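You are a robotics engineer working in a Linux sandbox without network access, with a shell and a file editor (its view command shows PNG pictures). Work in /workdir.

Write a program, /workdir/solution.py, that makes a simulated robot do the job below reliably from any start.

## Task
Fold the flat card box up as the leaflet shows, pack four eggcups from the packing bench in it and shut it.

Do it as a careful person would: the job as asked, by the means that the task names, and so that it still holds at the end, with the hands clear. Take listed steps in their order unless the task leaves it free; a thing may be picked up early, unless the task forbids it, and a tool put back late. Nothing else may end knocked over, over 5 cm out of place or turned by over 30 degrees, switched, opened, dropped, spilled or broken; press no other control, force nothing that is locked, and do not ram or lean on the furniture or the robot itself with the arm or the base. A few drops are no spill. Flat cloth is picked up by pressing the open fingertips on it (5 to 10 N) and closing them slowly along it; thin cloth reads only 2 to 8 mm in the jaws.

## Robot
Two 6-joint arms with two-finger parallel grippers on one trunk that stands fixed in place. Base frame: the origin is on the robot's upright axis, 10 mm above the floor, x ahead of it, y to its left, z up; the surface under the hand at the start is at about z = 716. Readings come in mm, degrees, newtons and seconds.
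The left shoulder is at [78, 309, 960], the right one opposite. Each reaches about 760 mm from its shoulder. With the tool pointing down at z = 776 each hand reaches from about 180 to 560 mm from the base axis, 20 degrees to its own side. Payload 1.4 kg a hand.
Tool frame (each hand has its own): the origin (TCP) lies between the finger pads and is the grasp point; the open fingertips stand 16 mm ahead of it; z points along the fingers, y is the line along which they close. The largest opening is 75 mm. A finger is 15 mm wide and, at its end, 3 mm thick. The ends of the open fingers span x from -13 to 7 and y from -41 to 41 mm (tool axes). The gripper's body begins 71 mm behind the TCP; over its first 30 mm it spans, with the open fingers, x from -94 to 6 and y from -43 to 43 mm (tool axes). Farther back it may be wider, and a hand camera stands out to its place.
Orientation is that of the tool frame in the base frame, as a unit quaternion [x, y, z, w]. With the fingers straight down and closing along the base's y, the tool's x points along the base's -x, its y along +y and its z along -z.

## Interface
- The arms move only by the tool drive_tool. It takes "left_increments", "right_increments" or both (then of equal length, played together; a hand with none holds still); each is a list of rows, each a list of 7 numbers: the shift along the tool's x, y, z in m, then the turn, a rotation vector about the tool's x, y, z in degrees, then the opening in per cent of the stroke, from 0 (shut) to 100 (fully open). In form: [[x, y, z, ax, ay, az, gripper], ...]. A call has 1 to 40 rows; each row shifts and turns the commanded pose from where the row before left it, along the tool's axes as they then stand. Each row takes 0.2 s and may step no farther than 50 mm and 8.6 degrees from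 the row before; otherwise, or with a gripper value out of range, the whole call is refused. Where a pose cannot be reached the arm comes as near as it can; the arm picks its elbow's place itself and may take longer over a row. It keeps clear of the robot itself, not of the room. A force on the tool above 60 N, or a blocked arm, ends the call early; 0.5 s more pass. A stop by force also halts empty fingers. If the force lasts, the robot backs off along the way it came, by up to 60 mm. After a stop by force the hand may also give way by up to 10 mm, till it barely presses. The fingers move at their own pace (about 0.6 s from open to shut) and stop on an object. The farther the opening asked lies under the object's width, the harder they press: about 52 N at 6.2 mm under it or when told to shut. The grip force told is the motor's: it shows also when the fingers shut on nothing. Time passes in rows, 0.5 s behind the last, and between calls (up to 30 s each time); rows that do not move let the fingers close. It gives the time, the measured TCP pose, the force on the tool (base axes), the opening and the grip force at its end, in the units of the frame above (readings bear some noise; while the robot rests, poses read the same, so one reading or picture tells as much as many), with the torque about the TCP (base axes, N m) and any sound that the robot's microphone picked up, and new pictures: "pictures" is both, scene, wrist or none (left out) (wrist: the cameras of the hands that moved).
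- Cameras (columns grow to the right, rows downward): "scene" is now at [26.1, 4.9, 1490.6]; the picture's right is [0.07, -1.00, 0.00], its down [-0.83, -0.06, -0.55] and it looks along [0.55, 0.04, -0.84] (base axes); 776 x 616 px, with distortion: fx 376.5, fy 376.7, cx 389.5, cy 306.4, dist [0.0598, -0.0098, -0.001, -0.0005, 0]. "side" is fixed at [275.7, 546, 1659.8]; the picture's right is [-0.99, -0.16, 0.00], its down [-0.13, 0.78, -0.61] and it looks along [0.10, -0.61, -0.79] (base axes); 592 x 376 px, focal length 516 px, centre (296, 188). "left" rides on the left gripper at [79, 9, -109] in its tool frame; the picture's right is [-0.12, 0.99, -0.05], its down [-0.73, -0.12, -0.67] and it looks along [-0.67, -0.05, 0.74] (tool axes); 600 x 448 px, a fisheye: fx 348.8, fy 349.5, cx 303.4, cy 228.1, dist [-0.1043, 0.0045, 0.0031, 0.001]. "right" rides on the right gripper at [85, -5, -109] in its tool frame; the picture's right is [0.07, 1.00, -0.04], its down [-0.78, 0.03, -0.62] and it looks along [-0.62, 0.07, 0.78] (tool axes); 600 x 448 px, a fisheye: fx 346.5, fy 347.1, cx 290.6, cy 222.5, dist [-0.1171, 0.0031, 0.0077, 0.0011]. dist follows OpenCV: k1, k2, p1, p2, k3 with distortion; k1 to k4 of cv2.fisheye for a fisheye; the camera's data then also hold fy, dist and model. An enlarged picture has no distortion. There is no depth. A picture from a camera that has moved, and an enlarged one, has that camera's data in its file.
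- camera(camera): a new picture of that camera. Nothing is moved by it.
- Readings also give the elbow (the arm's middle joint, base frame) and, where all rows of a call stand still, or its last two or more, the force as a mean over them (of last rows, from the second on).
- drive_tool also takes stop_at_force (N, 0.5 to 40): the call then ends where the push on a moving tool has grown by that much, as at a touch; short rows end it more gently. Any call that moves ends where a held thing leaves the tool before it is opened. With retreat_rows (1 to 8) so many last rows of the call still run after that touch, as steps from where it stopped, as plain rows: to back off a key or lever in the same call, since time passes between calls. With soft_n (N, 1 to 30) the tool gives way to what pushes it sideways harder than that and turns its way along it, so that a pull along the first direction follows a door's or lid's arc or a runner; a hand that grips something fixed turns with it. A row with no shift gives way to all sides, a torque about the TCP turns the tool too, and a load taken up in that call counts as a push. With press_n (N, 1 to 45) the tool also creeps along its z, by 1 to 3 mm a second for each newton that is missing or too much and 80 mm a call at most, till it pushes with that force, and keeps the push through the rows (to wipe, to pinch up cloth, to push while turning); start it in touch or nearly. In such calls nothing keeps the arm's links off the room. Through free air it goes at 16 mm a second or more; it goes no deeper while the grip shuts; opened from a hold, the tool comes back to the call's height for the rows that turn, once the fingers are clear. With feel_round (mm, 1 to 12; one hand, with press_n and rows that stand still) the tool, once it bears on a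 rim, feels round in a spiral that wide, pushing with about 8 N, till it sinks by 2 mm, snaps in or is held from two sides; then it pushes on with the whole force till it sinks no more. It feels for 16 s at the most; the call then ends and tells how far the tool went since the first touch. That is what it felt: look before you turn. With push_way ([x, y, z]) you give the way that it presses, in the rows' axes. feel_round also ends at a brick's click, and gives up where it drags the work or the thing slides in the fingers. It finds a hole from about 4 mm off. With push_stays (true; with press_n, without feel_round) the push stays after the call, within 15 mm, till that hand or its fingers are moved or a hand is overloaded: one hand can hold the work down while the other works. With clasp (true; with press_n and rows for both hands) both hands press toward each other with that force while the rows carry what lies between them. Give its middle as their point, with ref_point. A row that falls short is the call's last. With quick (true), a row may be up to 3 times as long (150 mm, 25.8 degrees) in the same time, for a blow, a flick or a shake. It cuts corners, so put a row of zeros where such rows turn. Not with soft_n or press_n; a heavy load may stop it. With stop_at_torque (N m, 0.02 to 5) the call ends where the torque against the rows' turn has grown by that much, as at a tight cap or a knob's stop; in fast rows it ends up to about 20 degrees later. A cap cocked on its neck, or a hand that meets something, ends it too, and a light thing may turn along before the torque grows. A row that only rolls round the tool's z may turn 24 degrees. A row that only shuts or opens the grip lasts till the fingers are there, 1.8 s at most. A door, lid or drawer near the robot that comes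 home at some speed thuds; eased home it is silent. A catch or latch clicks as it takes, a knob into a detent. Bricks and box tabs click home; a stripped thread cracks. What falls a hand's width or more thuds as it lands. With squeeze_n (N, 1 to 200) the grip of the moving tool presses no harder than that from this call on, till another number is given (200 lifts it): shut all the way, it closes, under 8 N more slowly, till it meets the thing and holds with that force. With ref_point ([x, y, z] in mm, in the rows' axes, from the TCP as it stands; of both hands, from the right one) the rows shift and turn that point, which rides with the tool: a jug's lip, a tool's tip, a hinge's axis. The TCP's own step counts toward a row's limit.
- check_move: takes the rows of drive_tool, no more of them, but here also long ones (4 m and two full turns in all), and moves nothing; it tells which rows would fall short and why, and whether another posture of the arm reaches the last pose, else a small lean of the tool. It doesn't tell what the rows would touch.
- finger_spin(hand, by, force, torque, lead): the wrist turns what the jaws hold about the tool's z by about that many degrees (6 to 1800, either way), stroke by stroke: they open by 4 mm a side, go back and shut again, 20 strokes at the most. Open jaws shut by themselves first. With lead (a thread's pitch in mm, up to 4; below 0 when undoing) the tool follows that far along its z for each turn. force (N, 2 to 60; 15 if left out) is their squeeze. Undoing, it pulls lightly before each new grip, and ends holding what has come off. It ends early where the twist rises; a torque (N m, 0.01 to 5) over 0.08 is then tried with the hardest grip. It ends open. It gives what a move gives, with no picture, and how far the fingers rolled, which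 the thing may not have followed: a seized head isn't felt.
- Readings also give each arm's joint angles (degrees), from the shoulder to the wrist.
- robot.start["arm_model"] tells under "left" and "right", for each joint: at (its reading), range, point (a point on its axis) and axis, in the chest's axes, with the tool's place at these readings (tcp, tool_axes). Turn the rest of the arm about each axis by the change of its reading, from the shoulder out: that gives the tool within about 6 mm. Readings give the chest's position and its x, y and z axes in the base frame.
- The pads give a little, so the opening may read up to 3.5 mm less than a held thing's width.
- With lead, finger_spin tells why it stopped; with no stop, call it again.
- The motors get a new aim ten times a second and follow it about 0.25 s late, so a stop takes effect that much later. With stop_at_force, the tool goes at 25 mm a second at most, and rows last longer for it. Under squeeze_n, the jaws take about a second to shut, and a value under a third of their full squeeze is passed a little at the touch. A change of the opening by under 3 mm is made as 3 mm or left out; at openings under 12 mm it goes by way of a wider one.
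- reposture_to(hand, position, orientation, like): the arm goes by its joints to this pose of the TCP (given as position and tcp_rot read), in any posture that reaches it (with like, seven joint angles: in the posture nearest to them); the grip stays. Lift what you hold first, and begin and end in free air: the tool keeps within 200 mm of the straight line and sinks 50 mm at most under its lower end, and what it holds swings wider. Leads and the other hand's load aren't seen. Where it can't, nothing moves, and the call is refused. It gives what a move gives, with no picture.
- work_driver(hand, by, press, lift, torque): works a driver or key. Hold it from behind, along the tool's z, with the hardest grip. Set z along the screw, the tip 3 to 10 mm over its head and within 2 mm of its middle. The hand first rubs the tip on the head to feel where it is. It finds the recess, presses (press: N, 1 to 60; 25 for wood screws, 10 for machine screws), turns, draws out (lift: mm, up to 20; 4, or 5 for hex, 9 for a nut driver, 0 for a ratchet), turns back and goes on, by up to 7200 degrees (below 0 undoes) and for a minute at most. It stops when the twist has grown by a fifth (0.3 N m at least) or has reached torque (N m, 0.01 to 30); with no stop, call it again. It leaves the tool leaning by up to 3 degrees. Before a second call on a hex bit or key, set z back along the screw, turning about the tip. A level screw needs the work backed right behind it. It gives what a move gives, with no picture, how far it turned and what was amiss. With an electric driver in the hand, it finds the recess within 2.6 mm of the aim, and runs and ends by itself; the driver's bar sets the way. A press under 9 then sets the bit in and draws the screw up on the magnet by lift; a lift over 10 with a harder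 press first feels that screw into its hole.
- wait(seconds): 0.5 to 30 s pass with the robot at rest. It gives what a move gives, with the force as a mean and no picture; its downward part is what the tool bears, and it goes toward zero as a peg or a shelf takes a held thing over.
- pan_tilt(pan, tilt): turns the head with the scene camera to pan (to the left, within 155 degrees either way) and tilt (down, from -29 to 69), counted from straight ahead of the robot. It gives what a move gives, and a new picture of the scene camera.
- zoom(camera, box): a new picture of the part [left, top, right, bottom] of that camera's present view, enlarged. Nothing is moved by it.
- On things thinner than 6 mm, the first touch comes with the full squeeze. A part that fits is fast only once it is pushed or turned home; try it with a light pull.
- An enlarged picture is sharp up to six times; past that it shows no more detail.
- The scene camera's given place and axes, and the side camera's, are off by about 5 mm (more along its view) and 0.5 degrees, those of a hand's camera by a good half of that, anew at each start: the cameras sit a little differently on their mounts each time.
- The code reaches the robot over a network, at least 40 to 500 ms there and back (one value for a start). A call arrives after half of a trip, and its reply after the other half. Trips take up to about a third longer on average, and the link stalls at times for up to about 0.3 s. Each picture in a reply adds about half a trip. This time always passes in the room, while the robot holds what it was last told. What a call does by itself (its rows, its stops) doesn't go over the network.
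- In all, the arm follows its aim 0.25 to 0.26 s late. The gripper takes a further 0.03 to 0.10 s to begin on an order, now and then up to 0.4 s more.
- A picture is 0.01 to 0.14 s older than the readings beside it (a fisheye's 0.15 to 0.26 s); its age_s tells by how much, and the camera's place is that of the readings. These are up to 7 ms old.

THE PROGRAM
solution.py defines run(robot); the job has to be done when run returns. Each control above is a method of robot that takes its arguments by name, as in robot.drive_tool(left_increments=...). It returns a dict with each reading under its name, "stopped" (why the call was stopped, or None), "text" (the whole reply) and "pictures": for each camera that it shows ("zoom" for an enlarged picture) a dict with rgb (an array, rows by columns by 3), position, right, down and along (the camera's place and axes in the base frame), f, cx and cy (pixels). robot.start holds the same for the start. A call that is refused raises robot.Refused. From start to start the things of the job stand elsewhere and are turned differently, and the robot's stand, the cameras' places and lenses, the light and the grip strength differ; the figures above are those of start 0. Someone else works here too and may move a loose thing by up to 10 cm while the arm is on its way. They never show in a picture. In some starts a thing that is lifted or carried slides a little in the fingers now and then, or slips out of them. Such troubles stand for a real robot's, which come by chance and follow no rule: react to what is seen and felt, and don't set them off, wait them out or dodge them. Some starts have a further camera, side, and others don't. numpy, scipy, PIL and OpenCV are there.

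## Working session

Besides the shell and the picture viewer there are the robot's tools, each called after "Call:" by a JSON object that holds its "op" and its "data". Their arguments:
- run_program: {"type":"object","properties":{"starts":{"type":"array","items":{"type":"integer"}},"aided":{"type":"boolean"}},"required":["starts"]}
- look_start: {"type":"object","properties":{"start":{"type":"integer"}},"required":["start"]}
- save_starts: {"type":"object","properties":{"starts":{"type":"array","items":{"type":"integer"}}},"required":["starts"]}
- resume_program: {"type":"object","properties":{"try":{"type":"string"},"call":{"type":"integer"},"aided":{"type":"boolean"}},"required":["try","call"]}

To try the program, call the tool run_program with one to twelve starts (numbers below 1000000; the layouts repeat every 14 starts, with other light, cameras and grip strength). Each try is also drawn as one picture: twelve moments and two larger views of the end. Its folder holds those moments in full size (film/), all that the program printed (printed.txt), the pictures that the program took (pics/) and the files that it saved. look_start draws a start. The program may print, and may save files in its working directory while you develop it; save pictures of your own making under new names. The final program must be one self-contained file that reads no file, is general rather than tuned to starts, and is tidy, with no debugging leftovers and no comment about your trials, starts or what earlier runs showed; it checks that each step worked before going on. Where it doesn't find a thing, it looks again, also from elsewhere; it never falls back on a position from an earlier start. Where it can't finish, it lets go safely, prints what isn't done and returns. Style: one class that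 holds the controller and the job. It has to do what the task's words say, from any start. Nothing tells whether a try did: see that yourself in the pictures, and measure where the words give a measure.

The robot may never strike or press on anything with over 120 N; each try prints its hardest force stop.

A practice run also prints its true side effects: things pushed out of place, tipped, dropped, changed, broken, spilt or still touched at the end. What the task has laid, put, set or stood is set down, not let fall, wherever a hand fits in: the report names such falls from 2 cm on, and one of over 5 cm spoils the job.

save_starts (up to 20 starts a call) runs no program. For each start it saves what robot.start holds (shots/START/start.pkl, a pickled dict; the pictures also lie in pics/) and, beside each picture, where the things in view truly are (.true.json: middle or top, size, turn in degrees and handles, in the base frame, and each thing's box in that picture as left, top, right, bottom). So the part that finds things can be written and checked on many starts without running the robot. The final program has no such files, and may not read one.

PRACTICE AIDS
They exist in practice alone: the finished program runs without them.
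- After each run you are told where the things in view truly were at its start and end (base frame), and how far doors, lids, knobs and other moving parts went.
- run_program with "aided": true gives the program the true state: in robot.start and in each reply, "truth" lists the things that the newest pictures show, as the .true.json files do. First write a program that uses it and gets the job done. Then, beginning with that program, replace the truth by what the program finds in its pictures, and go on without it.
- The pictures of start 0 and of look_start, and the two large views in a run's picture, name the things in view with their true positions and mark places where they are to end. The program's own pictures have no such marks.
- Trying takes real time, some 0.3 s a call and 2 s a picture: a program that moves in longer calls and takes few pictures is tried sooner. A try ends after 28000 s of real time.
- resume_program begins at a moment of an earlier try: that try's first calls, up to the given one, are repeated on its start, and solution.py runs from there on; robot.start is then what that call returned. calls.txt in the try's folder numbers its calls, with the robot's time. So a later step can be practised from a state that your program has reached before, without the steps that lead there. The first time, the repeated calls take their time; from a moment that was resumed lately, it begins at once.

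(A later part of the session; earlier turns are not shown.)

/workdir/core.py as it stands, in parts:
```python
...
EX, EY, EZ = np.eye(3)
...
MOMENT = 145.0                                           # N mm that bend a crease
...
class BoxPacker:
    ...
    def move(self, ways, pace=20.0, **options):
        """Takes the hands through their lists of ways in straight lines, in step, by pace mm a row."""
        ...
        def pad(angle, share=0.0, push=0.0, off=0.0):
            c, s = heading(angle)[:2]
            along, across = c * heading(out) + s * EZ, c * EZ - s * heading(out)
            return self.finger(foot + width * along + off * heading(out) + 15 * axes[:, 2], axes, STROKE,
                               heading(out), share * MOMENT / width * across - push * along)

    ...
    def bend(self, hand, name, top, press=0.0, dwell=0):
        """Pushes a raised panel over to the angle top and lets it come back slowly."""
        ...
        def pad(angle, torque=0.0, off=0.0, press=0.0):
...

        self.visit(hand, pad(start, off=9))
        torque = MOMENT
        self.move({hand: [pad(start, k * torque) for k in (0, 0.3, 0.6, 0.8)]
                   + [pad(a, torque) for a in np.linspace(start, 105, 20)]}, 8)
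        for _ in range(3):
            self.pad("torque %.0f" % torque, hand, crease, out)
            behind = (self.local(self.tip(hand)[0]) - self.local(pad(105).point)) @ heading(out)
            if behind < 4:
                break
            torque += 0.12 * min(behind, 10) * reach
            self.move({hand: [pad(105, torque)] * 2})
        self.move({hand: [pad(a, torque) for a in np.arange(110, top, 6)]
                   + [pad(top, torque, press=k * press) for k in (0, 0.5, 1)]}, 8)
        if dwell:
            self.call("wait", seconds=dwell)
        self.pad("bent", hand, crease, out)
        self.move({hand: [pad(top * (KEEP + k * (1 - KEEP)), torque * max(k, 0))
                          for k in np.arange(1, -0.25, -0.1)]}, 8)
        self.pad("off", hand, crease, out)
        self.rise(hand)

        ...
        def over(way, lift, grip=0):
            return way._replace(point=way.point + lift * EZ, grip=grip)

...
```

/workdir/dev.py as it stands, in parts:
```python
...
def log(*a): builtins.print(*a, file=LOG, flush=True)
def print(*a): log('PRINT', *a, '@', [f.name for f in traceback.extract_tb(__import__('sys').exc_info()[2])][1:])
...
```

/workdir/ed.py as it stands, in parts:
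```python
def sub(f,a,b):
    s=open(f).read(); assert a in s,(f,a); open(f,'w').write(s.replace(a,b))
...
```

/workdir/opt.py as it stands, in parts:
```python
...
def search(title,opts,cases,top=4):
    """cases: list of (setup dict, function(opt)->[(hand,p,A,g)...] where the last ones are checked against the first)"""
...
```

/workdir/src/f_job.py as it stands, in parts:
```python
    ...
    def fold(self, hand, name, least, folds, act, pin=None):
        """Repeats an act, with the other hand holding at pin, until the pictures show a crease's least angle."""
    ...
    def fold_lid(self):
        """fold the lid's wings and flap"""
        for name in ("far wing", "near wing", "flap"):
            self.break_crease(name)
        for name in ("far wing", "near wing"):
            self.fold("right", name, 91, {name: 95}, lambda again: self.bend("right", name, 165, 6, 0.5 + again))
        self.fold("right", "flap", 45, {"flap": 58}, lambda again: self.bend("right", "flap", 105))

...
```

```bash
cd /workdir; cat > tmp/wing.py <<'E'
import glob,re,sys
for d in sorted(glob.glob('runs/*/log.txt')):
    n=int(d.split('/')[1].split('_')[0])
    if n<int(sys.argv[1]): continue
    t=open(d).read()
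    if 'checkpoint fold_back' not in t: continue
    t=t.split('checkpoint fold_back')[1].split('checkpoint fold_lid')[0]
    out=[]
    L=t.split('\n')
    for i,l in enumerate(L):
        m=re.search(r'\. \d+ (bent|off) u (\S+) .*? t(\d+)\].*?FW=([\d.]+).*?NW=([\d.]+)',l)
        if m:
            if m[1]=='bent': cur=(float(m[2]),m[3],float(m[4]),float(m[5]))
            else:
                w = 0 if cur[2]-float(m[4])>10 else 1 if cur[3]-float(m[5])>10 else None
                if w is not None: out.append('%s u%.0f t%s %.0f>%.0f'%('FN'[w],cur[0],cur[1],cur[2+w],float(m[4+w])))
    print(d.split('/')[1],' | '.join(out[:5]))
E
python3 tmp/wing.py 95
```

```text
101_start163 F u-28 t7 172>96 | N u-26 t8 172>95
101_start173 F u-28 t6 172>95 | N u-33 t7 172>94
101_start174 F u-30 t6 172>95 | N u-30 t8 172>94
101_start175 F u-28 t5 172>95 | N u-31 t6 172>95
101_start176 F u-29 t5 172>96 | N u-34 t8 172>95
101_start177 F u-30 t6 172>96 | N u-30 t8 172>95
101_start178 F u-30 t3 172>94 | N u-33 t6 172>94
101_start179 F u-28 t6 172>95 | N u-29 t8 172>94
101_start180 F u-30 t6 172>96 | N u-29 t7 172>96
101_start181 F u-30 t5 172>96 | N u-32 t6 172>95
108_start161 F u-28 t6 172>97 | N u-30 t8 172>96
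108_start182 F u-28 t5 172>96 | N u-32 t7 172>95
108_start183 F u-28 t6 172>96 | N u-32 t7 172>95
108_start184 F u-28 t5 172>96 | N u-35 t7 172>95
108_start185 F u-30 t6 172>95 | N u-29 t7 172>94
108_start186 F u-29 t5 172>95 | N u-32 t6 172>95
108_start187 F u-29 t6 172>96 | N u-31 t7 172>94
108_start188 F u-28 t5 172>96 | N u-27 t7 172>95
108_start189 F u-31 t6 172>96 | N u-30 t8 172>95
108_start190 F u-29 t2 172>95 | N u-33 t3 172>94
108_start191 F u-30 t6 172>96 | N u-31 t8 172>95
108_start192 F u-29 t4 172>95 | N u-32 t7 172>94
110_start193 F u-32 t7 172>95 | N u-31 t8 172>94
110_start196 F u-24 t0 34>21 | F u-28 t5 172>98 | N u-30 t5 172>95
110_start200 F u-27 t5 172>95 | N u-34 t7 172>94
110_start201 F u-28 t5 172>96 | N u-32 t7 172>95
110_start203 F u-30 t6 172>96 | N u-30 t7 172>95
111_start205 F u-29 t6 172>97 | N u-31 t8 172>97
111_start206 F u-29 t5 172>95 | N u-30 t7 172>94
111_start207 F u-29 t7 172>96 | N u-31 t8 172>95
111_start208 F u-29 t6 172>95 | N u-31 t8 172>94
111_start209 F u-31 t5 172>96 | N u-29 t7 172>95
111_start210 F u-28 t4 172>96 | N u-34 t6 172>95
111_start211 F u-29 t6 172>97 | N u-29 t7 172>96
111_start212 F u-29 t5 172>95 | N u-32 t8 172>94
111_start213 F u-30 t6 172>96 | N u-29 t7 172>95
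111_start215 F u-26 t6 172>95 | N u-32 t7 172>94
111_start216 F u-30 t6 172>97 | N u-33 t7 172>96
113_start214 F u-24 t5 172>96 | N u-34 t7 172>95
113_start217 F u-31 t5 172>97 | N u-31 t7 172>96
113_start218 F u-29 t3 172>96 | N u-33 t5 172>95
113_start219 F u-35 t6 172>97 | N u-33 t8 172>95
113_start220 F u-30 t4 172>95 | N u-32 t7 172>94
113_start221 F u-29 t7 172>96 | N u-31 t8 172>94
113_start222 F u-31 t6 172>97 | N u-29 t8 172>96
113_start223 F u-31 t5 172>96 | N u-31 t7 172>95
113_start224 F u-28 t5 172>97 | N u-34 t7 172>95
113_start225 F u-29 t6 172>96 | N u-31 t8 172>95
113_start226 F u-30 t5 172>97 | N u-22 t1 172>98
113_start227 F u-29 t6 172>96 | N u-34 t8 172>95
114_start172 F u-28 t5 172>95 | N u-32 t7 172>95
114_start201 F u-28 t6 172>95 | N u-35 t7 172>95
114_start214 F u-25 t5 172>96 | N u-32 t6 172>96
114_start217 F u-28 t6 172>96 | N u-29 t7 172>96
114_start228 F u-28 t6 172>96 | N u-31 t7 172>95
114_start229 F u-28 t6 172>95 | N u-31 t7 172>95
114_start230 F u-28 t6 172>96 | N u-32 t8 172>94
114_start231 F u-29 t7 172>95 | N u-32 t9 172>94
114_start232 F u-28 t6 172>97 | N u-31 t8 172>95
114_start233 F u-30 t6 172>97 | N u-29 t8 172>97
114_start234 F u-30 t6 172>96 | N u-29 t8 172>95
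114_start237 F u-0 t5 96>67 | F u-2 t7 100>67 | F u-2 t1 105>70 | F u-26 t1 172>100 | N u-32 t1 172>94
124_start240 F u-27 t5 172>96 | N u-32 t7 172>95
124_start243 F u-30 t5 172>95 | N u-30 t7 172>94
124_start245 F u-25 t7 172>96 | N u-28 t8 172>95
124_start254 F u-28 t6 172>95 | N u-33 t7 172>94
124_start257 F u-26 t4 172>97 | N u-31 t6 172>96
124_start259 F u-14 t6 158>82 | F u-59 t8 84>68 | F u-59 t9 85>66 | F u-50 t10 92>67 | F u-60 t10 92>68
124_start271 F u-30 t4 172>96 | N u-32 t5 172>94
124_start285 F u-29 t5 172>96 | N u-29 t6 172>95
```

```bash
cd /workdir; cat > tmp/side.py <<'E'
import glob,re,sys
for d in sorted(glob.glob('runs/*/log.txt')):
    n=int(d.split('/')[1].split('_')[0])
    if n<int(sys.argv[1]): continue
    t=open(d).read()
    if 'checkpoint break_creases' not in t: continue
    t=t.split('checkpoint break_creases')[1].split('checkpoint raise_sides')[0]
    out=[];tq=''
    for l in t.split('\n'):
        m=re.search(r'\. \d+ (bent|off|torque \d+) u (\S+) .*? t(\d+)\].*?FS=([\d.]+).*?NS=([\d.]+)',l)
        if m:
            if m[1][0]=='t': tq=(m[1][7:],float(m[2]),float(m[4]),float(m[5]))
            elif m[1]=='bent': cur=(float(m[2]),m[3],float(m[4]),float(m[5]))
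            else:
                w = 0 if abs(cur[2]-float(m[4]))>abs(cur[3]-float(m[5])) else 1
                out.append('%s T%s u%.0f %.0f u%.0f %.0f>%.0f'%('FN'[w],tq[0],tq[1],tq[2+w],cur[0],cur[2+w],float(m[4+w])))
    if len(out)!=2 or n==124: print(d.split('/')[1],' | '.join(out[:5]))
E
python3 tmp/side.py 90; for s in 240 243 245 254 257 271 285; do echo == $s; grep -E 'PRINT|GAVE|False|seek|fallen' runs/124_start$s/log.txt | cut -c1-160; grep -E '   grip' runs/124_start$s/log.txt | awk '{printf "%s/%s ", $2,$3}'; echo; done
```

```text
090_start151 F T170 u-6 94 u-30 143>85 | F T145 u-19 125 u-26 147>88 | N T145 u-15 110 u-42 158>93
090_start155 F T172 u-5 100 u-28 147>87 | F T145 u-17 125 u-30 157>94 | N T145 u-13 108 u-38 158>94
090_start156 F T175 u-6 101 u-28 147>87 | F T145 u-19 125 u-31 155>92 | N T145 u-13 109 u-39 158>93
090_start157 F T196 u-9 106 u-29 147>87 | F T145 u-18 127 u-31 155>92 | N T145 u-14 108 u-40 158>92
090_start158 F T145 u-5 96 u-22 139>83 | F T145 u-15 120 u-30 154>92 | N T198 u-5 97 u-31 147>87
091_start157 
091_start164 
092_start163 F T145 u-11 119 u-21 144>86 | F T145 u-15 123 u-27 150>89 | N T209 u-4 98 u-33 159>94
092_start168 F T166 u-7 104 u-24 142>84 | F T145 u-19 124 u-29 150>89 | N T170 u-5 98 u-36 158>93
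094_start161 
101_start163 F T145 u-12 118 u-22 144>86 | F T145 u-15 123 u-26 150>89 | N T167 u-6 99 u-37 159>94
101_start172 F T145 u-5 100 u-24 144>85 | F T145 u-17 123 u-30 154>91 | N T165 u-6 100 u-38 158>93
101_start173 F T145 u-8 92 u-20 136>79 | F T145 u-15 121 u-26 155>90 | N T171 u-7 102 u-38 159>94
101_start175 F T145 u-13 120 u-25 144>86 | F T145 u-15 122 u-28 149>88 | N T145 u-6 97 u-41 158>94
101_start176 F T145 u-5 98 u-19 140>83 | F T145 u-17 122 u-27 147>88 | N T145 u-6 101 u-36 159>94
101_start177 F T145 u-14 119 u-25 146>86 | F T145 u-18 124 u-31 156>93 | N T145 u-6 99 u-38 159>94
108_start161 F T145 u-15 119 u-28 145>86 | F T145 u-19 123 u-32 158>93 | N T167 u-6 99 u-32 149>88
108_start182 F T145 u-5 96 u-22 139>82 | F T145 u-15 120 u-29 151>90 | N T145 u-5 98 u-39 158>94
108_start183 F T167 u-6 102 u-28 147>87 | F T145 u-17 125 u-28 157>94 | N T145 u-16 110 u-42 158>94
108_start186 F T166 u-5 99 u-24 141>84 | F T145 u-15 122 u-29 154>92 | N T145 u-7 99 u-40 158>94
108_start188 F T175 u-5 96 u-25 143>85 | F T145 u-17 123 u-24 147>88 | N T145 u-18 115 u-42 159>95
108_start189 F T168 u-5 101 u-22 140>83 | F T145 u-15 120 u-28 147>88 | N T202 u-6 101 u-34 158>93
108_start190 F T192 u-5 103 u-20 141>84 | F T145 u-13 119 u-23 147>87 | N T145 u-6 100 u-38 159>94
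110_start193 F T145 u-5 94 u-28 143>85 | F T145 u-22 128 u-30 155>91 | N T145 u-16 110 u-39 151>89
110_start196 F T145 u-14 114 u-29 145>86 | F T145 u-22 128 u-32 151>90 | N T177 u-5 100 u-33 152>89
110_start200 F T145 u-6 96 u-22 138>82 | F T145 u-16 122 u-31 155>92 | N T170 u-6 99 u-37 158>93
110_start201 F T145 u-5 93 u-19 138>82 | F T145 u-14 120 u-24 148>88 | N T210 u-4 100 u-32 158>93
110_start203 F T145 u-4 100 u-20 140>83 | F T145 u-16 121 u-32 158>92 | N T145 u-5 99 u-38 158>94
111_start210 F T145 u-6 97 u-28 142>84 | F T145 u-16 122 u-29 150>90 | N T145 u-4 97 u-40 159>94
111_start212 F T168 u-6 103 u-28 147>87 | F T145 u-20 129 u-29 155>92 | N T145 u-15 109 u-41 158>93
111_start213 F T165 u-7 104 u-29 147>87 | F T145 u-20 126 u-32 155>93 | N T145 u-15 110 u-38 152>90
112_start214 
113_start214 F T164 u-6 100 u-27 141>84 | F T145 u-15 122 u-28 152>90 | N T145 u-6 92 u-43 158>94
113_start217 F T145 u-8 96 u-27 139>83 | F T145 u-15 120 u-31 154>91 | N T145 u-7 96 u-42 159>94
113_start218 F T145 u-4 94 u-18 138>82 | F T145 u-14 119 u-26 149>88 | N T165 u-9 104 u-39 159>94
113_start221 F T172 u-9 105 u-29 147>87 | F T145 u-21 128 u-33 155>92 | N T145 u-14 110 u-41 158>93
113_start224 F T145 u-6 95 u-26 140>83 | F T145 u-17 122 u-29 150>90 | N T171 u-5 98 u-36 159>94
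113_start225 F T177 u-4 99 u-27 147>87 | F T145 u-18 127 u-28 156>93 | N T145 u-15 110 u-41 158>94
114_start172 F T145 u-5 98 u-22 142>84 | F T145 u-15 122 u-28 149>88 | N T168 u-6 100 u-38 158>93
114_start201 F T169 u-4 103 u-20 142>84 | F T145 u-16 122 u-29 154>92 | N T163 u-8 102 u-40 159>94
114_start214 F T145 u-6 95 u-25 139>83 | F T145 u-15 120 u-31 154>91 | N T145 u-5 93 u-42 158>94
114_start217 F T145 u-7 95 u-28 141>84 | F T145 u-15 122 u-30 154>92 | N T164 u-7 100 u-39 159>94
114_start228 F T164 u-5 101 u-22 141>84 | F T145 u-17 122 u-30 154>92 | N T145 u-5 97 u-39 158>94
114_start231 F T186 u-6 99 u-23 140>83 | F T145 u-14 120 u-28 149>88 | N T167 u-8 102 u-37 158>93
114_start232 F T145 u-5 96 u-20 139>82 | F T145 u-14 118 u-25 147>88 | N T145 u-4 99 u-38 158>94
114_start234 F T194 u-7 103 u-25 144>85 | F T145 u-15 121 u-28 147>88 | N T191 u-6 102 u-33 158>92
124_start240 F T169 u-7 102 u-28 147>87 | F T145 u-21 128 u-29 155>92 | N T145 u-14 108 u-38 156>91
124_start243 F T145 u-16 120 u-27 146>87 | F T145 u-21 128 u-29 154>92 | N T167 u-6 100 u-35 158>92
124_start245 F T145 u-14 117 u-27 145>86 | F T145 u-19 123 u-33 158>93 | N T172 u-5 98 u-31 149>88
124_start254 F T191 u-7 105 u-28 147>87 | F T145 u-17 125 u-29 155>92 | N T145 u-10 104 u-35 150>89
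124_start257 F T145 u-12 115 u-27 147>87 | N T197 u-6 101 u-34 158>93
124_start259 F T145 u-6 101 u-26 144>85 | F T145 u-20 126 u-32 150>90 | N T172 u-5 99 u-35 158>93
124_start271 F T145 u-17 120 u-29 147>88 | N T145 u-5 100 u-37 158>94
124_start285 F T145 u-14 118 u-26 146>87 | N T177 u-5 100 u-33 158>93
== 240
46.4/7.6 46.7/5.0 47.6/4.4 47.0/6.2 47.6/6.4 47.0/2.4 47.6/6.3 46.7/5.9 
== 243
PRINT While folding the far side: a move was cut short: stopped in row 9 (right hand): the force on the tool passed its limit at 60 N (the readings are from aft
PRINT While trying to slide the blank between the hands: the far side does not stay folded @ ['fetch_blank', 'break_crease', 'fold']
PRINT While folding the far side: a move was cut short: stopped in row 9 (right hand): the force on the tool passed its limit at 60 N (the readings are from aft
48.6/3.9 48.6/6.4 48.9/7.1 48.0/7.0 48.3/6.9 48.9/4.9 48.9/6.9 48.6/4.2 
== 245
PRINT While folding the near wing: a move was cut short: right hand out of reach, approached as far as the arm can @ ['act', 'prise', 'move', 'play', 'play']
632 carry [600. 302.] [443.4  26.1] False
   seek [524.  292.  758.1] [520.  290.  758.1] [-1.  -0.2  0. ] 19.809696 [198.1   0.4   6.    0.2]
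   fallen [520.  290.  758.1] [-1.  -0.2  0. ] [519.  290.  758.1] [-1.  -0.2  0. ] 13.497494 (-1, 50, 0) (0, 90) [460.  210.  732.6]
659 carry [550. 300.] [443.4  26.1] False
49.8/6.1 49.8/7.0 49.7/7.1 49.7/7.3 49.7/6.5 50.5/4.3 49.8/6.4 49.6/6.6 49.8/6.2 49.1/6.2 
== 254
578 carry [593. 134.] [427.7 -36.6] False
46.7/7.8 46.9/6.5 47.6/3.3 47.1/5.7 47.6/4.1 46.7/5.6 47.6/4.1 47.1/2.5 
== 257
57 carry [367. 164.] [328. 360.] False
595 carry [494. 363.] [347.2 -38.5] False
48.8/4.2 48.5/4.5 47.9/7.1 48.8/6.0 47.9/8.3 47.2/6.2 48.5/2.8 48.8/7.1 47.9/6.9 48.2/7.2 
== 271
48.7/3.7 48.4/6.3 48.7/4.3 48.1/6.8 48.4/2.5 47.6/6.5 48.7/6.5 48.4/6.5 
== 285
48.6/4.7 48.6/6.6 48.6/6.9 48.2/7.8 49.0/5.0 48.2/3.5 49.0/3.4 48.6/4.3 
```

```bash
cd /workdir; for r in 108 110 111 113 114 124; do for d in runs/${r}_start*; do grep -B4 -E 'carry .* False' $d/log.txt | awk -v d=$d '/   grip/{g="grip " $2 "/" $3 " lean " $5} /False/{print d, $0, "|", g; g=""}'; done; done; grep -B6 -A3 -E 'carry .* False' runs/124_start2{45,57}/log.txt | cut -c1-230
```

```text
runs/108_start185 508 carry [325. 386.] [427.3 -53.1] False | 
runs/108_start189 526 carry [594. 115.] [426.7 -53.8] False | 
runs/108_start192 581 carry [593. 285.] [366.3  34. ] False | 
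runs/110_start201 73 carry [279. 152.] [574. 222.] False | 
runs/111_start205 52 carry [477. 185.] [328. 360.] False | 
runs/111_start205 646 carry [465.  32.] [446.5  30.2] False | 
runs/111_start205 670 carry [479. -20.] [458.2 -25.8] False | 
runs/111_start206 49 carry [394. 111.] [598. 294.] False | 
runs/111_start206 60 carry [383. 183.] [598. 282.] False | 
runs/111_start207 581 carry [446.  30.] [429.6  29.6] False | 
runs/111_start207 591 carry [435.  37.] [418.5  37.6] False | 
runs/111_start207 601 carry [420.  44.] [404.6  45.5] False | 
runs/111_start207 625 carry [452. -25.] [433.4 -23.2] False | 
runs/111_start208 41 carry [538. -43.] [574. 300.] False | 
runs/111_start211 606 carry [657. 355.] [401.4  15.8] False | 
runs/111_start212 585 carry [447.  26.] [428.2  24.6] False | 
runs/111_start212 620 carry [468.  46.] [443.8  27.9] False | 
runs/111_start212 632 carry [461.  69.] [441.5  45.5] False | 
runs/111_start212 644 carry [459.  81.] [440.5  57.5] False | 
runs/111_start212 668 carry [493.  -9.] [471.9   0.6] False | 
runs/111_start212 682 carry [472.   5.] [459.3  -9.2] False | 
runs/111_start212 717 carry [476.  65.] [388.9  32.6] False | 
runs/111_start213 528 carry [327. 382.] [430.2 -50.6] False | 
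runs/111_start215 569 carry [425.  28.] [407.6  28.7] False | 
runs/111_start215 590 carry [430.  14.] [407.   29.1] False | 
runs/111_start215 600 carry [439. -63.] [419.2 -38.8] False | 
runs/111_start215 610 carry [442. -20.] [416.4  26.2] False | 
runs/111_start215 620 carry [422.  -3.] [399.5  11. ] False | 
runs/111_start215 632 carry [400.  26.] [388.4   2.9] False | 
runs/111_start215 656 carry [431. -42.] [341.1 -68.3] False | 
runs/111_start216 572 carry [449.  34.] [428.3  31.4] False | 
runs/111_start216 584 carry [440.  60.] [421.4  35. ] False | 
runs/111_start216 596 carry [441.  84.] [425.6  57.2] False | 
runs/111_start216 608 carry [448. 105.] [432.2  78.6] False | 
runs/111_start216 620 carry [435. 134.] [422.7 104.9] False | 
runs/113_start218 558 carry [597. 218.] [429.1  14.6] False | 
runs/113_start219 616 carry [409. 361.] [446.1  28.8] False | 
runs/113_start225 456 carry [598. 208.] [616. 204.] False | 
runs/114_start230 41 carry [509. -30.] [598. 258.] False | 
runs/124_start245 632 carry [600. 302.] [443.4  26.1] False | grip 49.7/6.5 lean 20.0
runs/124_start245 659 carry [550. 300.] [443.4  26.1] False | grip 49.8/6.4 lean 10.0
runs/124_start254 578 carry [593. 134.] [427.7 -36.6] False | 
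runs/124_start257 57 carry [367. 164.] [328. 360.] False | grip 48.5/4.5 lean 10.0
runs/124_start257 595 carry [494. 363.] [347.2 -38.5] False | grip 48.8/7.1 lean 10.0
runs/124_start259 70 carry [284. -34.] [670. 270.] False | grip 49.6/6.3 lean 38.0
runs/124_start245/log.txt-618 carry l [ 43.9 -39.1  14.8] F [ 0.8 -0.2 -1.4] T[400 -5 732 -1 t0] back=8.8
runs/124_start245/log.txt-620 carry [596. 118.] [442.1 -41.8] True
runs/124_start245/log.txt-623 LOOK s242/358 [406.8  -4.2  -1.1] err [ 6.8  0.8 -0.1] 
runs/124_start245/log.txt-   grip 49.7 6.5 lean 20.0 [(array([10.6,  2.2, -6.9]), 0)]
runs/124_start245/log.txt-   >> 629 stopped in row 7 (left hand): the held thing left the tool; the commanded pose is now the measured one
runs/124_start245/log.txt-631 carry l [195.9 309.8 105.8] F [ 0.6 -0.3 -2.4] T[400 -5 732 -1 t0] back=8.8?
runs/124_start245/log.txt:632 carry [600. 302.] [443.4  26.1] False
runs/124_start245/log.txt-   seek [524.  292.  758.1] [520.  290.  758.1] [-1.  -0.2  0. ] 19.809696 [198.1   0.4   6.    0.2]
runs/124_start245/log.txt-   fallen [520.  290.  758.1] [-1.  -0.2  0. ] [519.  290.  758.1] [-1.  -0.2  0. ] 13.497494 (-1, 50, 0) (0, 90) [460.  210.  732.6]
runs/124_start245/log.txt-   grip 50.5 4.3 lean 50.0 [(array([ 2.2,  1.9, -4.2]), 90)]
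runs/124_start245/log.txt-   >> 644 stopped in row 4 (left hand): the held thing left the tool; the commanded pose is now the measured one
runs/124_start245/log.txt-646 carry l [109.1 297.1 111.9] F [-1.1 -0.1  0.9] T[400 -5 732 -1 t0] back=8.8?
runs/124_start245/log.txt-650 LOOK s236/358 [406.8  -4.2  -1.1] err [ 6.8  0.8 -0.1] 
runs/124_start245/log.txt-   grip 49.8 6.4 lean 10.0 [(array([11.1,  1.3, -3.2]), 0)]
runs/124_start245/log.txt-   >> 656 stopped in row 6 (left hand): the held thing left the tool; the commanded pose is now the measured one
runs/124_start245/log.txt-658 carry l [136.6 306.7  96.3] F [-0.1 -0.1  3.1] T[400 -5 732 -1 t0] back=8.8?
runs/124_start245/log.txt:659 carry [550. 300.] [443.4  26.1] False
runs/124_start245/log.txt-662 LOOK s235/358 [406.8  -4.2  -1.1] err [ 6.8  0.8 -0.1] 
runs/124_start245/log.txt-   grip 49.6 6.6 lean 10.0 [(array([ 7.3,  1.8, -5.5]), 0)]
runs/124_start245/log.txt-668 carry l [126.2 306.3  96.9] F [-0.1 -0.1  2.7] T[400 -5 732 -1 t0] back=8.8?
--
runs/124_start257/log.txt-45 carry l [324.4 421.4  22.4] F [ 0.4  0.  -0.9] T[358 -174 717 32 t0] back=-0.0
runs/124_start257/log.txt-46 carry l [325.3 421.3  10.8] F [ 0.4 -0.  -1.3] T[358 -174 717 32 t0] back=-0.0
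runs/124_start257/log.txt-48 carry [419.  55.] [406. 360.] True
runs/124_start257/log.txt-   grip 48.5 4.5 lean 10.0 [(array([-6.1, -3.6, -0.9]), 0)]
runs/124_start257/log.txt-   >> 54 stopped in row 6 (left hand): the held thing left the tool; the commanded pose is now the measured one
runs/124_start257/log.txt-56 carry l [186.1 277.7 101.7] F [-0.   0.2  0.9] T[358 -174 717 32 t0] back=-0.0?
runs/124_start257/log.txt:57 carry [367. 164.] [328. 360.] False
runs/124_start257/log.txt-   grip 47.9 7.1 lean 10.0 [(array([-3.3, -4.6, -1.5]), 0)]
runs/124_start257/log.txt-65 carry l [187.8 279.9 100.3] F [-0.2  0.3  1.7] T[358 -174 717 32 t0] back=-0.0?
runs/124_start257/log.txt-66 carry l [260.1 462.4 101.3] F [-0.4  0.4  2. ] T[358 -174 717 32 t0] back=-0.0
--
runs/124_start257/log.txt-581 carry l [39.1 32.6 15. ] F [-0.  -0.2 -0.2] T[384 -6 717 -1 t0] back=17.9
runs/124_start257/log.txt-583 carry [410. 362.] [419.6  29. ] True
runs/124_start257/log.txt-586 LOOK s245/359 [383.4  -1.7  -0.4] err [-0.6  4.3  0.6] 
runs/124_start257/log.txt-   grip 48.8 7.1 lean 10.0 [(array([-6.6, -4.4,  0.1]), 0)]
runs/124_start257/log.txt-   >> 592 stopped in row 6 (left hand): the held thing left the tool; the commanded pose is now the measured one
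runs/124_start257/log.txt-594 carry l [106.9 362.3  98.4] F [-0.1  0.2  1.3] T[384 -6 717 -1 t0] back=17.9?
runs/124_start257/log.txt:595 carry [494. 363.] [347.2 -38.5] False
runs/124_start257/log.txt-598 LOOK s244/359 [383.4  -1.8  -0.4] err [-0.6  4.2  0.6] 
runs/124_start257/log.txt-   grip 47.9 6.9 lean 10.0 [(array([-4.4, -5.6, -1.5]), 0)]
runs/124_start257/log.txt-604 carry l [100.1 365.5  98.4] F [0.3 0.  0.3] T[384 -6 717 -1 t0] back=17.9?
```

```bash
cd /workdir; awk '/checkpoint get_ready/{f=1} /checkpoint fetch_blank/{f=0} f' runs/124_start243/log.txt | cut -c1-200 | head -70
```

```text
== checkpoint get_ready call 80 t 165.5 T[358 -174 717 32 t0] 
   edges [(-4, 223), (-86, -385)] home [370.  -5.   0.]
85 LOOK r118/129 [ 357.1 -169.1   32.1] err [-0.9  4.5  0.3] 
    . 87 pinched u 45.9 v -2 z -2.9 Fu -1.8 Fv 0.8 Fz -34.3 g 56.7 12 T[360 -173 717 32 t0] 
    . 88 a 25 u 9.7 v -2 z 4.8 Fu -3.7 Fv 1.6 Fz -32.2 g 15.3 0 T[360 -172 717 32 t0] 
   skid [-13.5  -3.6  -0. ] [4. 0. 0.]
95 LOOK s322/341 r141/146 [ 354.  -170.    31.9] err [-2.8  4.8  0.1] FS=0(0) 
99 LOOK r104/114 [ 355.5 -168.9   32. ] err [-1.3  5.9  0.2] 
    . 101 pinched u 46.2 v 23 z -2.3 Fu -1.8 Fv 0.7 Fz -34.6 g 59.1 11 T[359 -174 717 32 t0] 
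    . 102 a 7 u 46.1 v 24 z 3.8 Fu -2.0 Fv 0.7 Fz -35.3 g 57.6 10 T[359 -174 717 32 t0] FS=7.0
   skid [-0.6 -3.4 -0. ] [4. 0. 0.]
105 LOOK r100/111 [ 356.2 -171.    32.3] err [-0.8  4.4  0.2] 
    . 107 pinched u 45.4 v 25 z -2.8 Fu -2.0 Fv 0.7 Fz -34.0 g 57.6 13 T[358 -175 717 32 t0] FS=1.2
    . 108 a 17 u 29.7 v 25 z 7.3 Fu -2.9 Fv 1.0 Fz -33.7 g 38.1 0 T[359 -174 717 32 t0] 
   skid [-6.1 -2.5 -0. ] [4. 0. 0.]
115 LOOK s326/341 r140/147 [ 355.3 -171.1   32.4] err [-2.7  4.7  0.2] FS=-0(0) 
120 LOOK r121/126 [ 357.4 -171.7   32.9] err [-0.6  4.1  0.7] 
    . 122 pinched u 44.8 v -27 z -3.3 Fu -1.8 Fv 0.7 Fz -34.7 g 54.9 12 T[361 -175 717 32 t0] 
   >> 123 stopped in row 9 (right hand): the force on the tool passed its limit at 60 N (the readings are from after the stop); the commanded pose is now the measured one
PRINT While folding the far side: a move was cut short: stopped in row 9 (right hand): the force on the tool passed its limit at 60 N (the readings are from after the stop); the commanded pose is now 
133 LOOK s314/341 r138/144 [ 348.5 -176.6   32.7] err [-2.3  5.6  0.3] FS=1(1) 
137 LOOK r115/124 [ 351.1 -177.7   33. ] err [0.3 4.5 0.7] 
    . 139 pinched u 45.4 v -1 z -2.4 Fu -1.9 Fv 0.8 Fz -33.5 g 58.2 12 T[353 -182 717 32 t0] 
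    . 140 a 7 u 45.4 v -0 z 3.5 Fu -2.0 Fv 0.6 Fz -36.1 g 57.9 11 T[353 -182 717 32 t0] FS=7.4
   skid [-1.5 -2.1 -0. ] [4. 0. 0.]
143 LOOK r112/125 [ 351.2 -179.4   32.8] err [0.4 3.6 0.3] 
    . 145 pinched u 47.0 v 1 z -2.8 Fu -1.9 Fv 0.5 Fz -34.5 g 59.1 12 T[353 -182 717 33 t0] FS=1.6
    . 146 a 17 u 31.6 v 1 z 7.5 Fu -2.6 Fv 0.8 Fz -34.7 g 41.4 0 T[354 -182 717 33 t0] 
   skid [-5.9 -0.2 -0. ] [4. 0. 0.]
149 LOOK r113/124 [ 350.6 -181.3   33.1] err [-1.   3.7  0.5] 
    . 151 pinched u 48.3 v 2 z -2.6 Fu -1.9 Fv 0.4 Fz -34.8 g 60.3 12 T[354 -184 717 33 t0] 
    . 152 a 29 u -6.1 v 2 z 1.0 Fu -4.1 Fv 1.7 Fz -30.0 g 0.0 33 T[358 -180 717 33 t0] 
   skid [-21.1   0.9  -0. ] [4. 0. 0.]
159 LOOK s316/341 r118/127 [ 352.4 -177.3   32.9] err [-2.6  5.7  0.2] FS=0(0) 
PRINT While trying to slide the blank between the hands: the far side does not stay folded @ ['fetch_blank', 'break_crease', 'fold']
163 LOOK r116/124 [ 354.1 -177.6   33.2] err [-0.9  5.4  0.6] 
    . 165 pinched u 46.1 v -1 z -2.6 Fu -1.8 Fv 0.7 Fz -33.7 g 57.9 12 T[357 -182 717 33 t0] 
    . 166 a 25 u 17.0 v -1 z 6.7 Fu -4.1 Fv 1.8 Fz -31.0 g 20.4 0 T[357 -182 717 33 t0] 
   skid [-8.6 -2.9 -0. ] [4. 0. 0.]
173 LOOK s317/341 r145/155 [ 351.  -179.2   32.7] err [-2.4  5.6  0.3] FS=0(0) 
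177 LOOK r101/113 [ 353.  -178.5   33. ] err [-0.4  6.3  0.6] 
    . 179 pinched u 46.2 v 23 z -2.5 Fu -1.7 Fv 0.6 Fz -35.0 g 56.1 12 T[356 -184 717 33 t0] 
    . 180 a 7 u 45.9 v 24 z 3.8 Fu -2.1 Fv 0.7 Fz -35.0 g 55.8 10 T[356 -184 717 33 t0] FS=7.7
   skid [ 0.1 -2.9 -0. ] [4. 0. 0.]
183 LOOK r98/110 [ 352.8 -179.6   33.2] err [-1.   5.8  0.2] 
    . 185 pinched u 46.7 v 26 z -2.7 Fu -1.9 Fv 0.3 Fz -35.4 g 57.9 11 T[356 -184 717 33 t0] FS=2.2
    . 186 a 17 u 45.0 v 26 z 10.9 Fu -2.7 Fv 0.7 Fz -34.2 g 48.9 10 T[356 -184 717 33 t0] FS=16.0
   skid [ 4.1 -0.6 -0. ] [4. 0. 0.]
189 LOOK r97/110 [ 352.4 -181.3   33.3] err [-1.4  5.7  0.6] 
    . 191 pinched u 48.3 v 26 z -2.1 Fu -1.8 Fv 0.2 Fz -36.0 g 56.4 13 T[357 -185 717 33 t0] FS=2.3
    . 192 a 29 u 2.7 v 26 z 0.8 Fu -5.4 Fv 1.9 Fz -26.6 g 0.0 32 T[359 -183 717 33 t0] FS=3.4
   skid [-12.2   0.3  -0. ] [4. 0. 0.]
199 LOOK s313/341 r135/145 [ 349.8 -185.1   33.1] err [-2.4  5.9  0.4] FS=3(3) 
204 LOOK r120/126 [ 351.  -185.6   33.6] err [-1.2  5.4  0.9] 
    . 206 pinched u 46.4 v -28 z -2.3 Fu -1.7 Fv 0.9 Fz -33.7 g 54.9 13 T[356 -189 717 33 t0] FS=4.9 FBE=2.2
   >> 207 stopped in row 9 (right hand): the force on the tool passed its limit at 60 N (the readings are from after the stop); the commanded pose is now the measured one
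PRINT While folding the far side: a move was cut short: stopped in row 9 (right hand): the force on the tool passed its limit at 60 N (the readings are from after the stop); the commanded pose is now 
217 LOOK s313/341 r143/152 [ 346.5 -189.4   33.5] err [-2.1  6.2  0.4] FS=5(4) 
222 LOOK r102/120 [ 348.4 -189.9   33.9] err [-0.2  5.7  0.7] 
    . 224 pinched u 46.9 v -0 z -2.4 Fu -1.7 Fv 0.4 Fz -35.2 g 56.7 12 T[352 -195 717 33 t0] FS=4.7
    . 225 a 7 u 46.4 v 1 z 3.7 Fu -2.0 Fv 0.6 Fz -35.5 g 56.1 9 T[352 -195 717 33 t0] FS=10.8
   skid [ 0.5 -1.1 -0. ] [4. 0. 0.]
228 LOOK r108/122 [ 350.4 -191.6   33.7] err [0.8 4.6 0.4] 
    . 230 pinched u 44.9 v 2 z -2.7 Fu -1.9 Fv 0.4 Fz -34.9 g 55.5 11 T[351 -196 717 33 t0] FS=6.0
    . 231 a 17 u 42.8 v 3 z 10.2 Fu -2.8 Fv 0.7 Fz -34.7 g 48.6 15 T[351 -196 717 33 t0] FS=20.9
   skid [ 2.1  0.6 -0. ] [4. 0. 0.]
234 LOOK r113/123 [ 349.1 -193.    33.7] err [0.3 4.6 0.5] 
    . 236 pinched u 45.6 v 1 z -2.5 Fu -1.9 Fv 0.6 Fz -33.8 g 58.2 12 T[351 -197 717 33 t0] FS=6.4
    . 237 a 29 u 42.8 v 1 z 19.0 Fu -4.1 Fv 1.2 Fz -30.1 g 47.7 15 T[351 -197 717 33 t0] FS=31.1
   skid [ 5.7 -0.9 -0. ] [4. 0. 0.]
```

```bash
cd /workdir; for r in 092 101 108 110 113 114 117 124; do n=0; for d in runs/${r}_start*; do c=$(grep -cE '^[0-9]+ carry \[' $d/log.txt); s=$(grep -A1 'left hand): the held thing left' $d/log.txt | grep -c 'carry'); printf "%s:%s/%s " ${d##*start} $s $c; done; echo; done; grep -h -A1 'left hand): the held thing left' runs/1[01]*/log.txt runs/09*/log.txt | grep -B1 carry | grep stopped | cut -c1-60 | awk '{print $6}' | sort | uniq -c; for d in runs/109_* runs/115_*; do printf "%s:%s " ${d##*start} $(grep -c . $d/calls.txt); done; echo; head -5 runs/115_start240/calls.txt
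```

```text
161:0/3 162:0/8 163:0/8 165:0/8 166:0/8 167:0/10 168:0/9 169:0/8 170:0/8 171:0/7 
161:1/3 163:0/10 172:0/4 173:0/8 174:0/8 175:0/7 176:1/10 177:0/8 178:0/8 179:0/9 180:0/8 181:0/12 
161:0/7 182:0/8 183:0/9 184:0/8 185:0/8 186:0/8 187:0/8 188:0/8 189:0/8 190:0/8 191:0/8 192:1/9 
193:0/8 196:0/9 200:0/8 201:0/9 203:0/7 
214:0/8 217:0/8 218:0/9 219:0/9 220:0/8 221:0/8 222:0/9 223:0/10 224:0/8 225:0/9 226:0/8 227:0/7 
172:0/8 201:0/8 214:0/8 217:0/7 228:0/8 229:0/8 230:0/9 231:0/7 232:0/8 233:0/8 234:0/8 237:0/12 
240:0/4 
240:0/8 243:0/8 245:3/9 254:0/9 257:2/10 259:1/4 271:0/8 285:0/8 
      3 1
      2 3
      3 4
      2 5
      1 6
      3 7
193:758 194:611 195:609 196:731 197:623 198:654 199:597 200:701 201:845 202:601 203:634 204:652 238:603 239:687 240:200 241:602 242:605 243:940 244:600 245:666 246:604 247:672 248:693 249:810 
1 0.9 s reposture_to
2 1.8 s reposture_to
3 7.6 s drive_tool
4 12.8 s drive_tool
5 14.3 s pan_tilt
```

```bash
cd /workdir; diff -r tmp/src_115 src | cut -c1-170 | grep -v DEV | head -90; grep -h -A2 'checkpoint' /dev/null; for d in runs/11[34]_* runs/124_*; do awk '/checkpoint fold_back/{f=1} /checkpoint fold_lid/{f=0} f' $d/log.txt | grep -E 'torque 145' | awk '{printf "%s ", $6}'; echo -n " | "; done
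```

```text
diff -r tmp/src_115/d_see.py src/d_see.py
273c273
<         """Where an eggcup lies on its side, the bearing of its mouth, and how clearly it shows.
---
>         """Where an eggcup lies on its side or upside down, the way its mouth faces, and how clearly it shows.
277c277,278
<         corner, eye = near[:2] - half, self.eye(picture)[0] - near
---
>         level = self.state[BOX[2]] + CUP_RADIUS
>         corner, eye = np.subtract(near[:2], half), self.eye(picture)[0] - (*near[:2], level)
285,291c286,294
<         green = np.maximum(glaze, 0)
<         patch, fits = cv2.GaussianBlur(green, (0, 0), 8) - cv2.GaussianBlur(green, (0, 0), 30), []
<         for mouth in range(0, 360, 10):
<             ring = np.array([turn(angle * heading(mouth)) @ EZ for angle in range(0, 360, 15)])
<             shape = np.zeros((91, 91), np.float32)
<             for along in np.linspace(-0.5, 0.5, 70) * np.copysign(CUP_HEIGHT, eye @ heading(mouth)):
<                 disc = along * heading(mouth) + min(24.5, along + 35) * ring
---
>         green, clay = np.maximum(glaze, 0), cv2.GaussianBlur(np.clip(red, 0, 2), (0, 0), 4)
>         patch = cv2.GaussianBlur(green, (0, 0), 8) - cv2.GaussianBlur(green, (0, 0), 30)
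>         around = cv2.dilate(clay, cv2.circle(np.zeros((67, 67), np.uint8), (33, 33), 33, 1))
>         foot, fits = free * np.clip(cv2.erode(clay, np.ones((15, 15))) - around, 0, 0.8), []
>         for mouth in [*map(heading, range(0, 360, 10)), -EZ]:
>             ring = np.array([turn(angle * mouth) @ (EX if mouth[2] else EZ) for angle in range(0, 360, 15)])
>             shape, spots = np.zeros((91, 91), np.float32), foot if mouth[2] else patch
>             for along in np.linspace(-0.5, 0.5, 70) * np.copysign(CUP_HEIGHT, eye @ mouth):
>                 disc = (along - 7 * mouth[2]) * mouth + min(24.5, along + 35) * ring
294,298c297,302
<             match = cv2.filter2D(glaze, -1, shape - cv2.GaussianBlur(shape, (0, 0), 10))
<             _, likeness, _, at = cv2.minMaxLoc(match, np.uint8(patch > 0.7 * patch.max()))
<             fits.append((likeness * patch[at[::-1]], *places[at[::-1]], mouth))
<         _, *place, mouth = max(fits)
<         return np.r_[place, near[2]], mouth, patch.max()
---
>             shape -= cv2.GaussianBlur(shape, (0, 0), 10)
>             match = cv2.filter2D(glaze, -1, shape / np.linalg.norm(shape))
>             _, likeness, _, at = cv2.minMaxLoc(match, np.uint8(spots >= 0.7 * spots.max()))
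>             fits.append((np.r_[places[at[::-1]], level + 10 * mouth[2]], mouth, likeness * spots[at[::-1]]))
>         return max(fits, key=lambda fit: fit[2])
diff -r tmp/src_115/e_act.py src/e_act.py
525c525
<         return Way(foot + 15 * EZ + (0.5 + 12 * np.tan(np.radians(lean))) * heading(yaw), down(yaw, lean, yaw), grip)
---
>         return Way(foot + 13 * EZ + (0.5 + 13 * np.tan(np.radians(lean))) * heading(yaw), down(yaw, lean, yaw), grip)
555c555
<         self.move({"left": [over(pick, 0)] * 5}, squeeze_n=9)
---
>         self.move({"left": [over(pick, 0)] * 8}, squeeze_n=4)             # a hard grip flings an eggcup that slips
556a557
>         log("   grip", self.reply["left_opening"], self.reply["left_grasp_force"], "lean", np.degrees(np.arccos(-pick.axes[2, 2])).round(), [((t["centre"] - self.tip("l
567c568
<         """Takes an eggcup that lies on its side and sets it down at place, as upright as the arm can turn it."""
---
>         """Takes an eggcup that has fallen over and sets it down at place, as upright as the arm can turn it."""
570c571
<             axes = turn(roll * heading(mouth)) @ down(mouth + 90 - 90 * sense, sense * lean, mouth)
---
>             axes = turn(roll * mouth) @ down(toward + 90 - 90 * sense, sense * lean, toward)
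575c576
<             axes = down(ahead + aside, lean + sense * (90 - tilt), ahead + aside)
---
>             axes = down(ahead + aside, lean + sense * (fall - tilt), ahead + aside)
577a579,580
>         shoulder = self.model["left"]["point"][0]
>         fall, toward = (180, bearing(shoulder - middle)) if mouth[2] else (90, bearing(mouth))
581,582c584,585
<         ahead = bearing(place - self.model["left"]["point"][0])
<         stand = self.choose("left", product(range(0, 91, 10), (0, -30, 30, -60, 60, -90, 90)),
---
>         ahead = bearing(place - shoulder)
>         stand = self.choose("left", product(range(0, fall + 1, 10), (0, -30, 30, -60, 60, -90, 90)),
587c590
<         if score > 0.5 and np.linalg.norm(seen - middle) < 20:
---
>         if score > 5 and np.linalg.norm(seen - middle) < 20:
diff -r tmp/src_115/f_job.py src/f_job.py
35c35
<         for _ in range(4):
---
>         for _ in range(5):
41c41
<             near = self.find_fallen_cup(self.scene, np.array([450, 140, self.state[BOX[2]] + CUP_RADIUS]), 310)[0]
---
>             near = self.find_fallen_cup(self.scene, (450, 140), 310)[0]
44,45c44,45
<             if score < 0.5:
---
>             if score < 5:
-2.5 -10.3 -13.0  | -2.6 -9.5 -10.9  | -2.6 -4.3 -13.7  | 14.5 -10.1 -11.9  | -6.3 -6.3 -10.9  | -6.7 -7.2 -13.2  | -2.9 -5.9 -13.6  | -4.3 -4.7 -13.1  | -0.9 -3.1 -13.5  | -3.6 -6.2 -14.5  | -1.7 26.1 -4.9 -10.9  | -4.8 -6.9 -13.1  | -4.6 -6.5 -13.8  | -3.3 16.3 -11.2  | -1.8 -11.8 -11.0  | -5.5 -2.2 -13.5  | -4.3 -3.9 -13.7  | -2.9 -6.9 -8.9  | -0.3 -7.2 -12.6  | -3.2 -5.7 -13.4  | 0.7 -8.1 -11.6  | -1.9 -6.1 -14.7  | -2.9 -4.4 -14.5  | -3.1 -7.4 -4.5 -10.0 -5.6 -14.0  | -3.4 -7.0 -14.0  | -1.5 -1.9 -11.9  | -0.3 -1.3 -13.5  | -2.0 -8.7 -13.0  | -3.5 -2.6 -10.5  | -3.4 -29.8 -30.5 -29.8 -33.9 -35.8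 -34.5 -32.2 -33.9 -32.1 -31.2 -32.2 -33.0 -33.0 -34.3 -33.5  | -5.1 -6.4 -12.3  | -3.1 -0.6 -9.9  | 
```

```bash
cd /workdir
cat > tmp/x1.py <<'E'
from ed import *
sub(E, "foot + 13 * EZ + (0.5 + 13 * np.tan", "foot + 15 * EZ + (0.5 + 12 * np.tan")
sub(E, """[over(pick, 0)] * 8}, squeeze_n=4)             # a hard grip flings an eggcup that slips""", """[over(pick, 0)] * 5}, squeeze_n=9)""")
sub(E, """            if behind < 4:
                break
            torque += 0.12 * min(behind, 10) * reach
            self.move({hand: [pad(105, torque)] * 2})
        self.move({hand: [pad(a, torque) for a in np.arange(110, top, 6)]
""", """            if -17 < behind < 4:
                break
            torque += 0.12 * np.clip(behind, -20, 10) * reach            # a crease that was bent before is softer
            self.move({hand: [pad(105, torque)] * 2})
        first, torque = torque, max(torque, MOMENT)
        self.move({hand: [pad(a, np.interp(a, (105, top), (first, torque))) for a in np.arange(110, top, 6)]
""")
sub(F, """self.fold("right", name, 91, {name: 95}, lambda again: self.bend("right", name, 165, 6, 0.5 + again))""",
 """self.fold("right", name, 91, {name: 95},
                      lambda again: self.bend("right", name, 165, 6 + again, 0.5 + again))""")
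E
./py tmp/x1.py; cp src/f_job.py tmp/f_job_keep.py
cat > tmp/x2.py <<'E'
from ed import *
sub(F, """self.bend("right", name, 165, 6 + again, 0.5 + again)""", """self.bend("right", name, 165 if again else 145, 6 + again if again else 1, 0.5 + again)""")
E
./py tmp/x2.py; cat mk.sh; ./mk.sh fold_lid; cp tmp/f_job_keep.py src/f_job.py; grep -h 'checkpoint fold_back' runs/124_start2{59,45,40}/log.txt | cut -c1-60
```

```text
#!/bin/bash
# mk.sh [until] [tags at which pad() takes a hand picture]; resumed runs pick their checkpoint by themselves
cd /workdir; echo "UNTIL='$1'; TAGS='$2'.split()" > tmp/cfg.py; ./build.sh "e4.py tmp/cfg.py e5.py"
== checkpoint fold_back call 467 t 1191.0 T[387 -14 732 3 t0
== checkpoint fold_back call 543 t 1507.3 T[399 -6 732 0 t0]
== checkpoint fold_back call 520 t 1421.2 T[397 -15 723 -2 t
```

Call:
{"op": "resume_program", "data": {"try": "124_start259", "call": 467, "aided": true}}

```text
start 259: the program ran to its end; ended at 2255 s after 402 calls; force stops 0; side effects: none; picture: runs/125_start259/film.png
truly, at the start (base frame, mm): flat card box middle [410.0, -264.0, 732.0], turned -178.0 degrees; eggcup middle [476.0, -15.0, 748.0], turned 152.0 degrees; flat card box inside top [410.0, -265.0, 733.0], turned -178.0 degrees; eggcup middle [283.0, -34.0, 748.0], turned 6.0 degrees; eggcup middle [377.0, 135.0, 748.0], turned 31.0 degrees; eggcup middle [589.0, 118.0, 748.0], turned -136.0 degrees; flat card box right front ear middle [299.0, -156.0, 732.0], turned to -0.0 degrees (shut 90.0, open 0.0); flat card box front wall middle [405.0, -151.0, 732.0], turned to -0.0 degrees (shut 90.0, open 0.0); flat card box wall top middle [404.0, -122.0, 732.0], turned to -0.0 degrees (shut 90.0, open 0.0);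 flat card box inner wall middle [403.0, -94.0, 732.0], turned to -0.0 degrees (shut 90.0, open 0.0); flat card box right side middle [303.0, -268.0, 732.0], turned to -0.0 degrees (shut 90.0, open 0.0); flat card box left front ear middle [512.0, -147.0, 732.0], turned to -0.0 degrees (shut 90.0, open 0.0); flat card box right back ear middle [308.0, -380.0, 732.0], turned to 0.0 degrees (shut 90.0, open 0.0); flat card box left side middle [517.0, -259.0, 732.0], turned to -0.0 degrees (shut 90.0, open 0.0); flat card box back wall middle [415.0, -376.0, 732.0], turned to -0.0 degrees (shut 90.0, open 0.0); paperweight middle [295.0, 743.0, 777.0], turned 3.0 degrees
truly, at the end (base frame, mm): flat card box middle [381.0, 10.0, 732.0], turned -178.0 degrees; eggcup middle [600.0, 297.0, 748.0], turned -178.0 degrees; flat card box inside top [382.0, 8.0, 733.0], turned -178.0 degrees; eggcup middle [598.0, 220.0, 748.0], turned 46.0 degrees; eggcup middle [658.0, 153.0, 748.0], turned 58.0 degrees; eggcup middle [589.0, 118.0, 748.0], turned -136.0 degrees; paperweight middle [295.0, 743.0, 777.0], turned 3.0 degrees; folded green t-shirt middle [248.0, 757.0, 759.0]; folded green t-shirt middle [254.0, 752.0, 740.0]; flat card box lid flap middle [391.0, -309.0, 760.0], turned to 23.2 degrees (shut 90.0, open 0.0); flat card box right lid wing middle [302.0, -213.0, 761.0], turned to 64.0 degrees (shut 90.0, open 0.0); saucer middle [523.0, 752.0, 743.0], turned 12.0 degrees
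truly, parts that move: flat card box right front ear turns from 90 (shut) to 0 (open) degrees: -0 at the start, -69.3 to 148.3 on the way, 89.6 at the end; flat card box front wall turns from 90 (shut) to 0 (open) degrees: -0 at the start, -0.1 to 90.5 on the way, 89.4 at the end; flat card box wall top turns from 90 (shut) to 0 (open) degrees: -0 at the start, -0.3 to 89.5 on the way, 87.6 at the end; flat card box inner wall turns from 90 (shut) to 0 (open) degrees: -0 at the start, -0.1 to 128.7 on the way, 91.6 at the end; flat card box right side turns from 90 (shut) to 0 (open) degrees: -0 at the start, -0 to 158.1 on the way, 89.1 at the end; flat card box left front ear turns from 90 (shut) to 0 (open) degrees: -0 at the start, -39.5 to 151.1 on the way, 89.6 at the end; flat card box right back ear turns from 90 (shut) to 0 (open) degrees: 0 at the start, -69.2 to 148.6 on the way, 86 at the end; flat card box left side turns from 90 (shut) to 0 (open) degrees: -0 at the start, -0 to 150.3 on the way, 91.5 at the end
```

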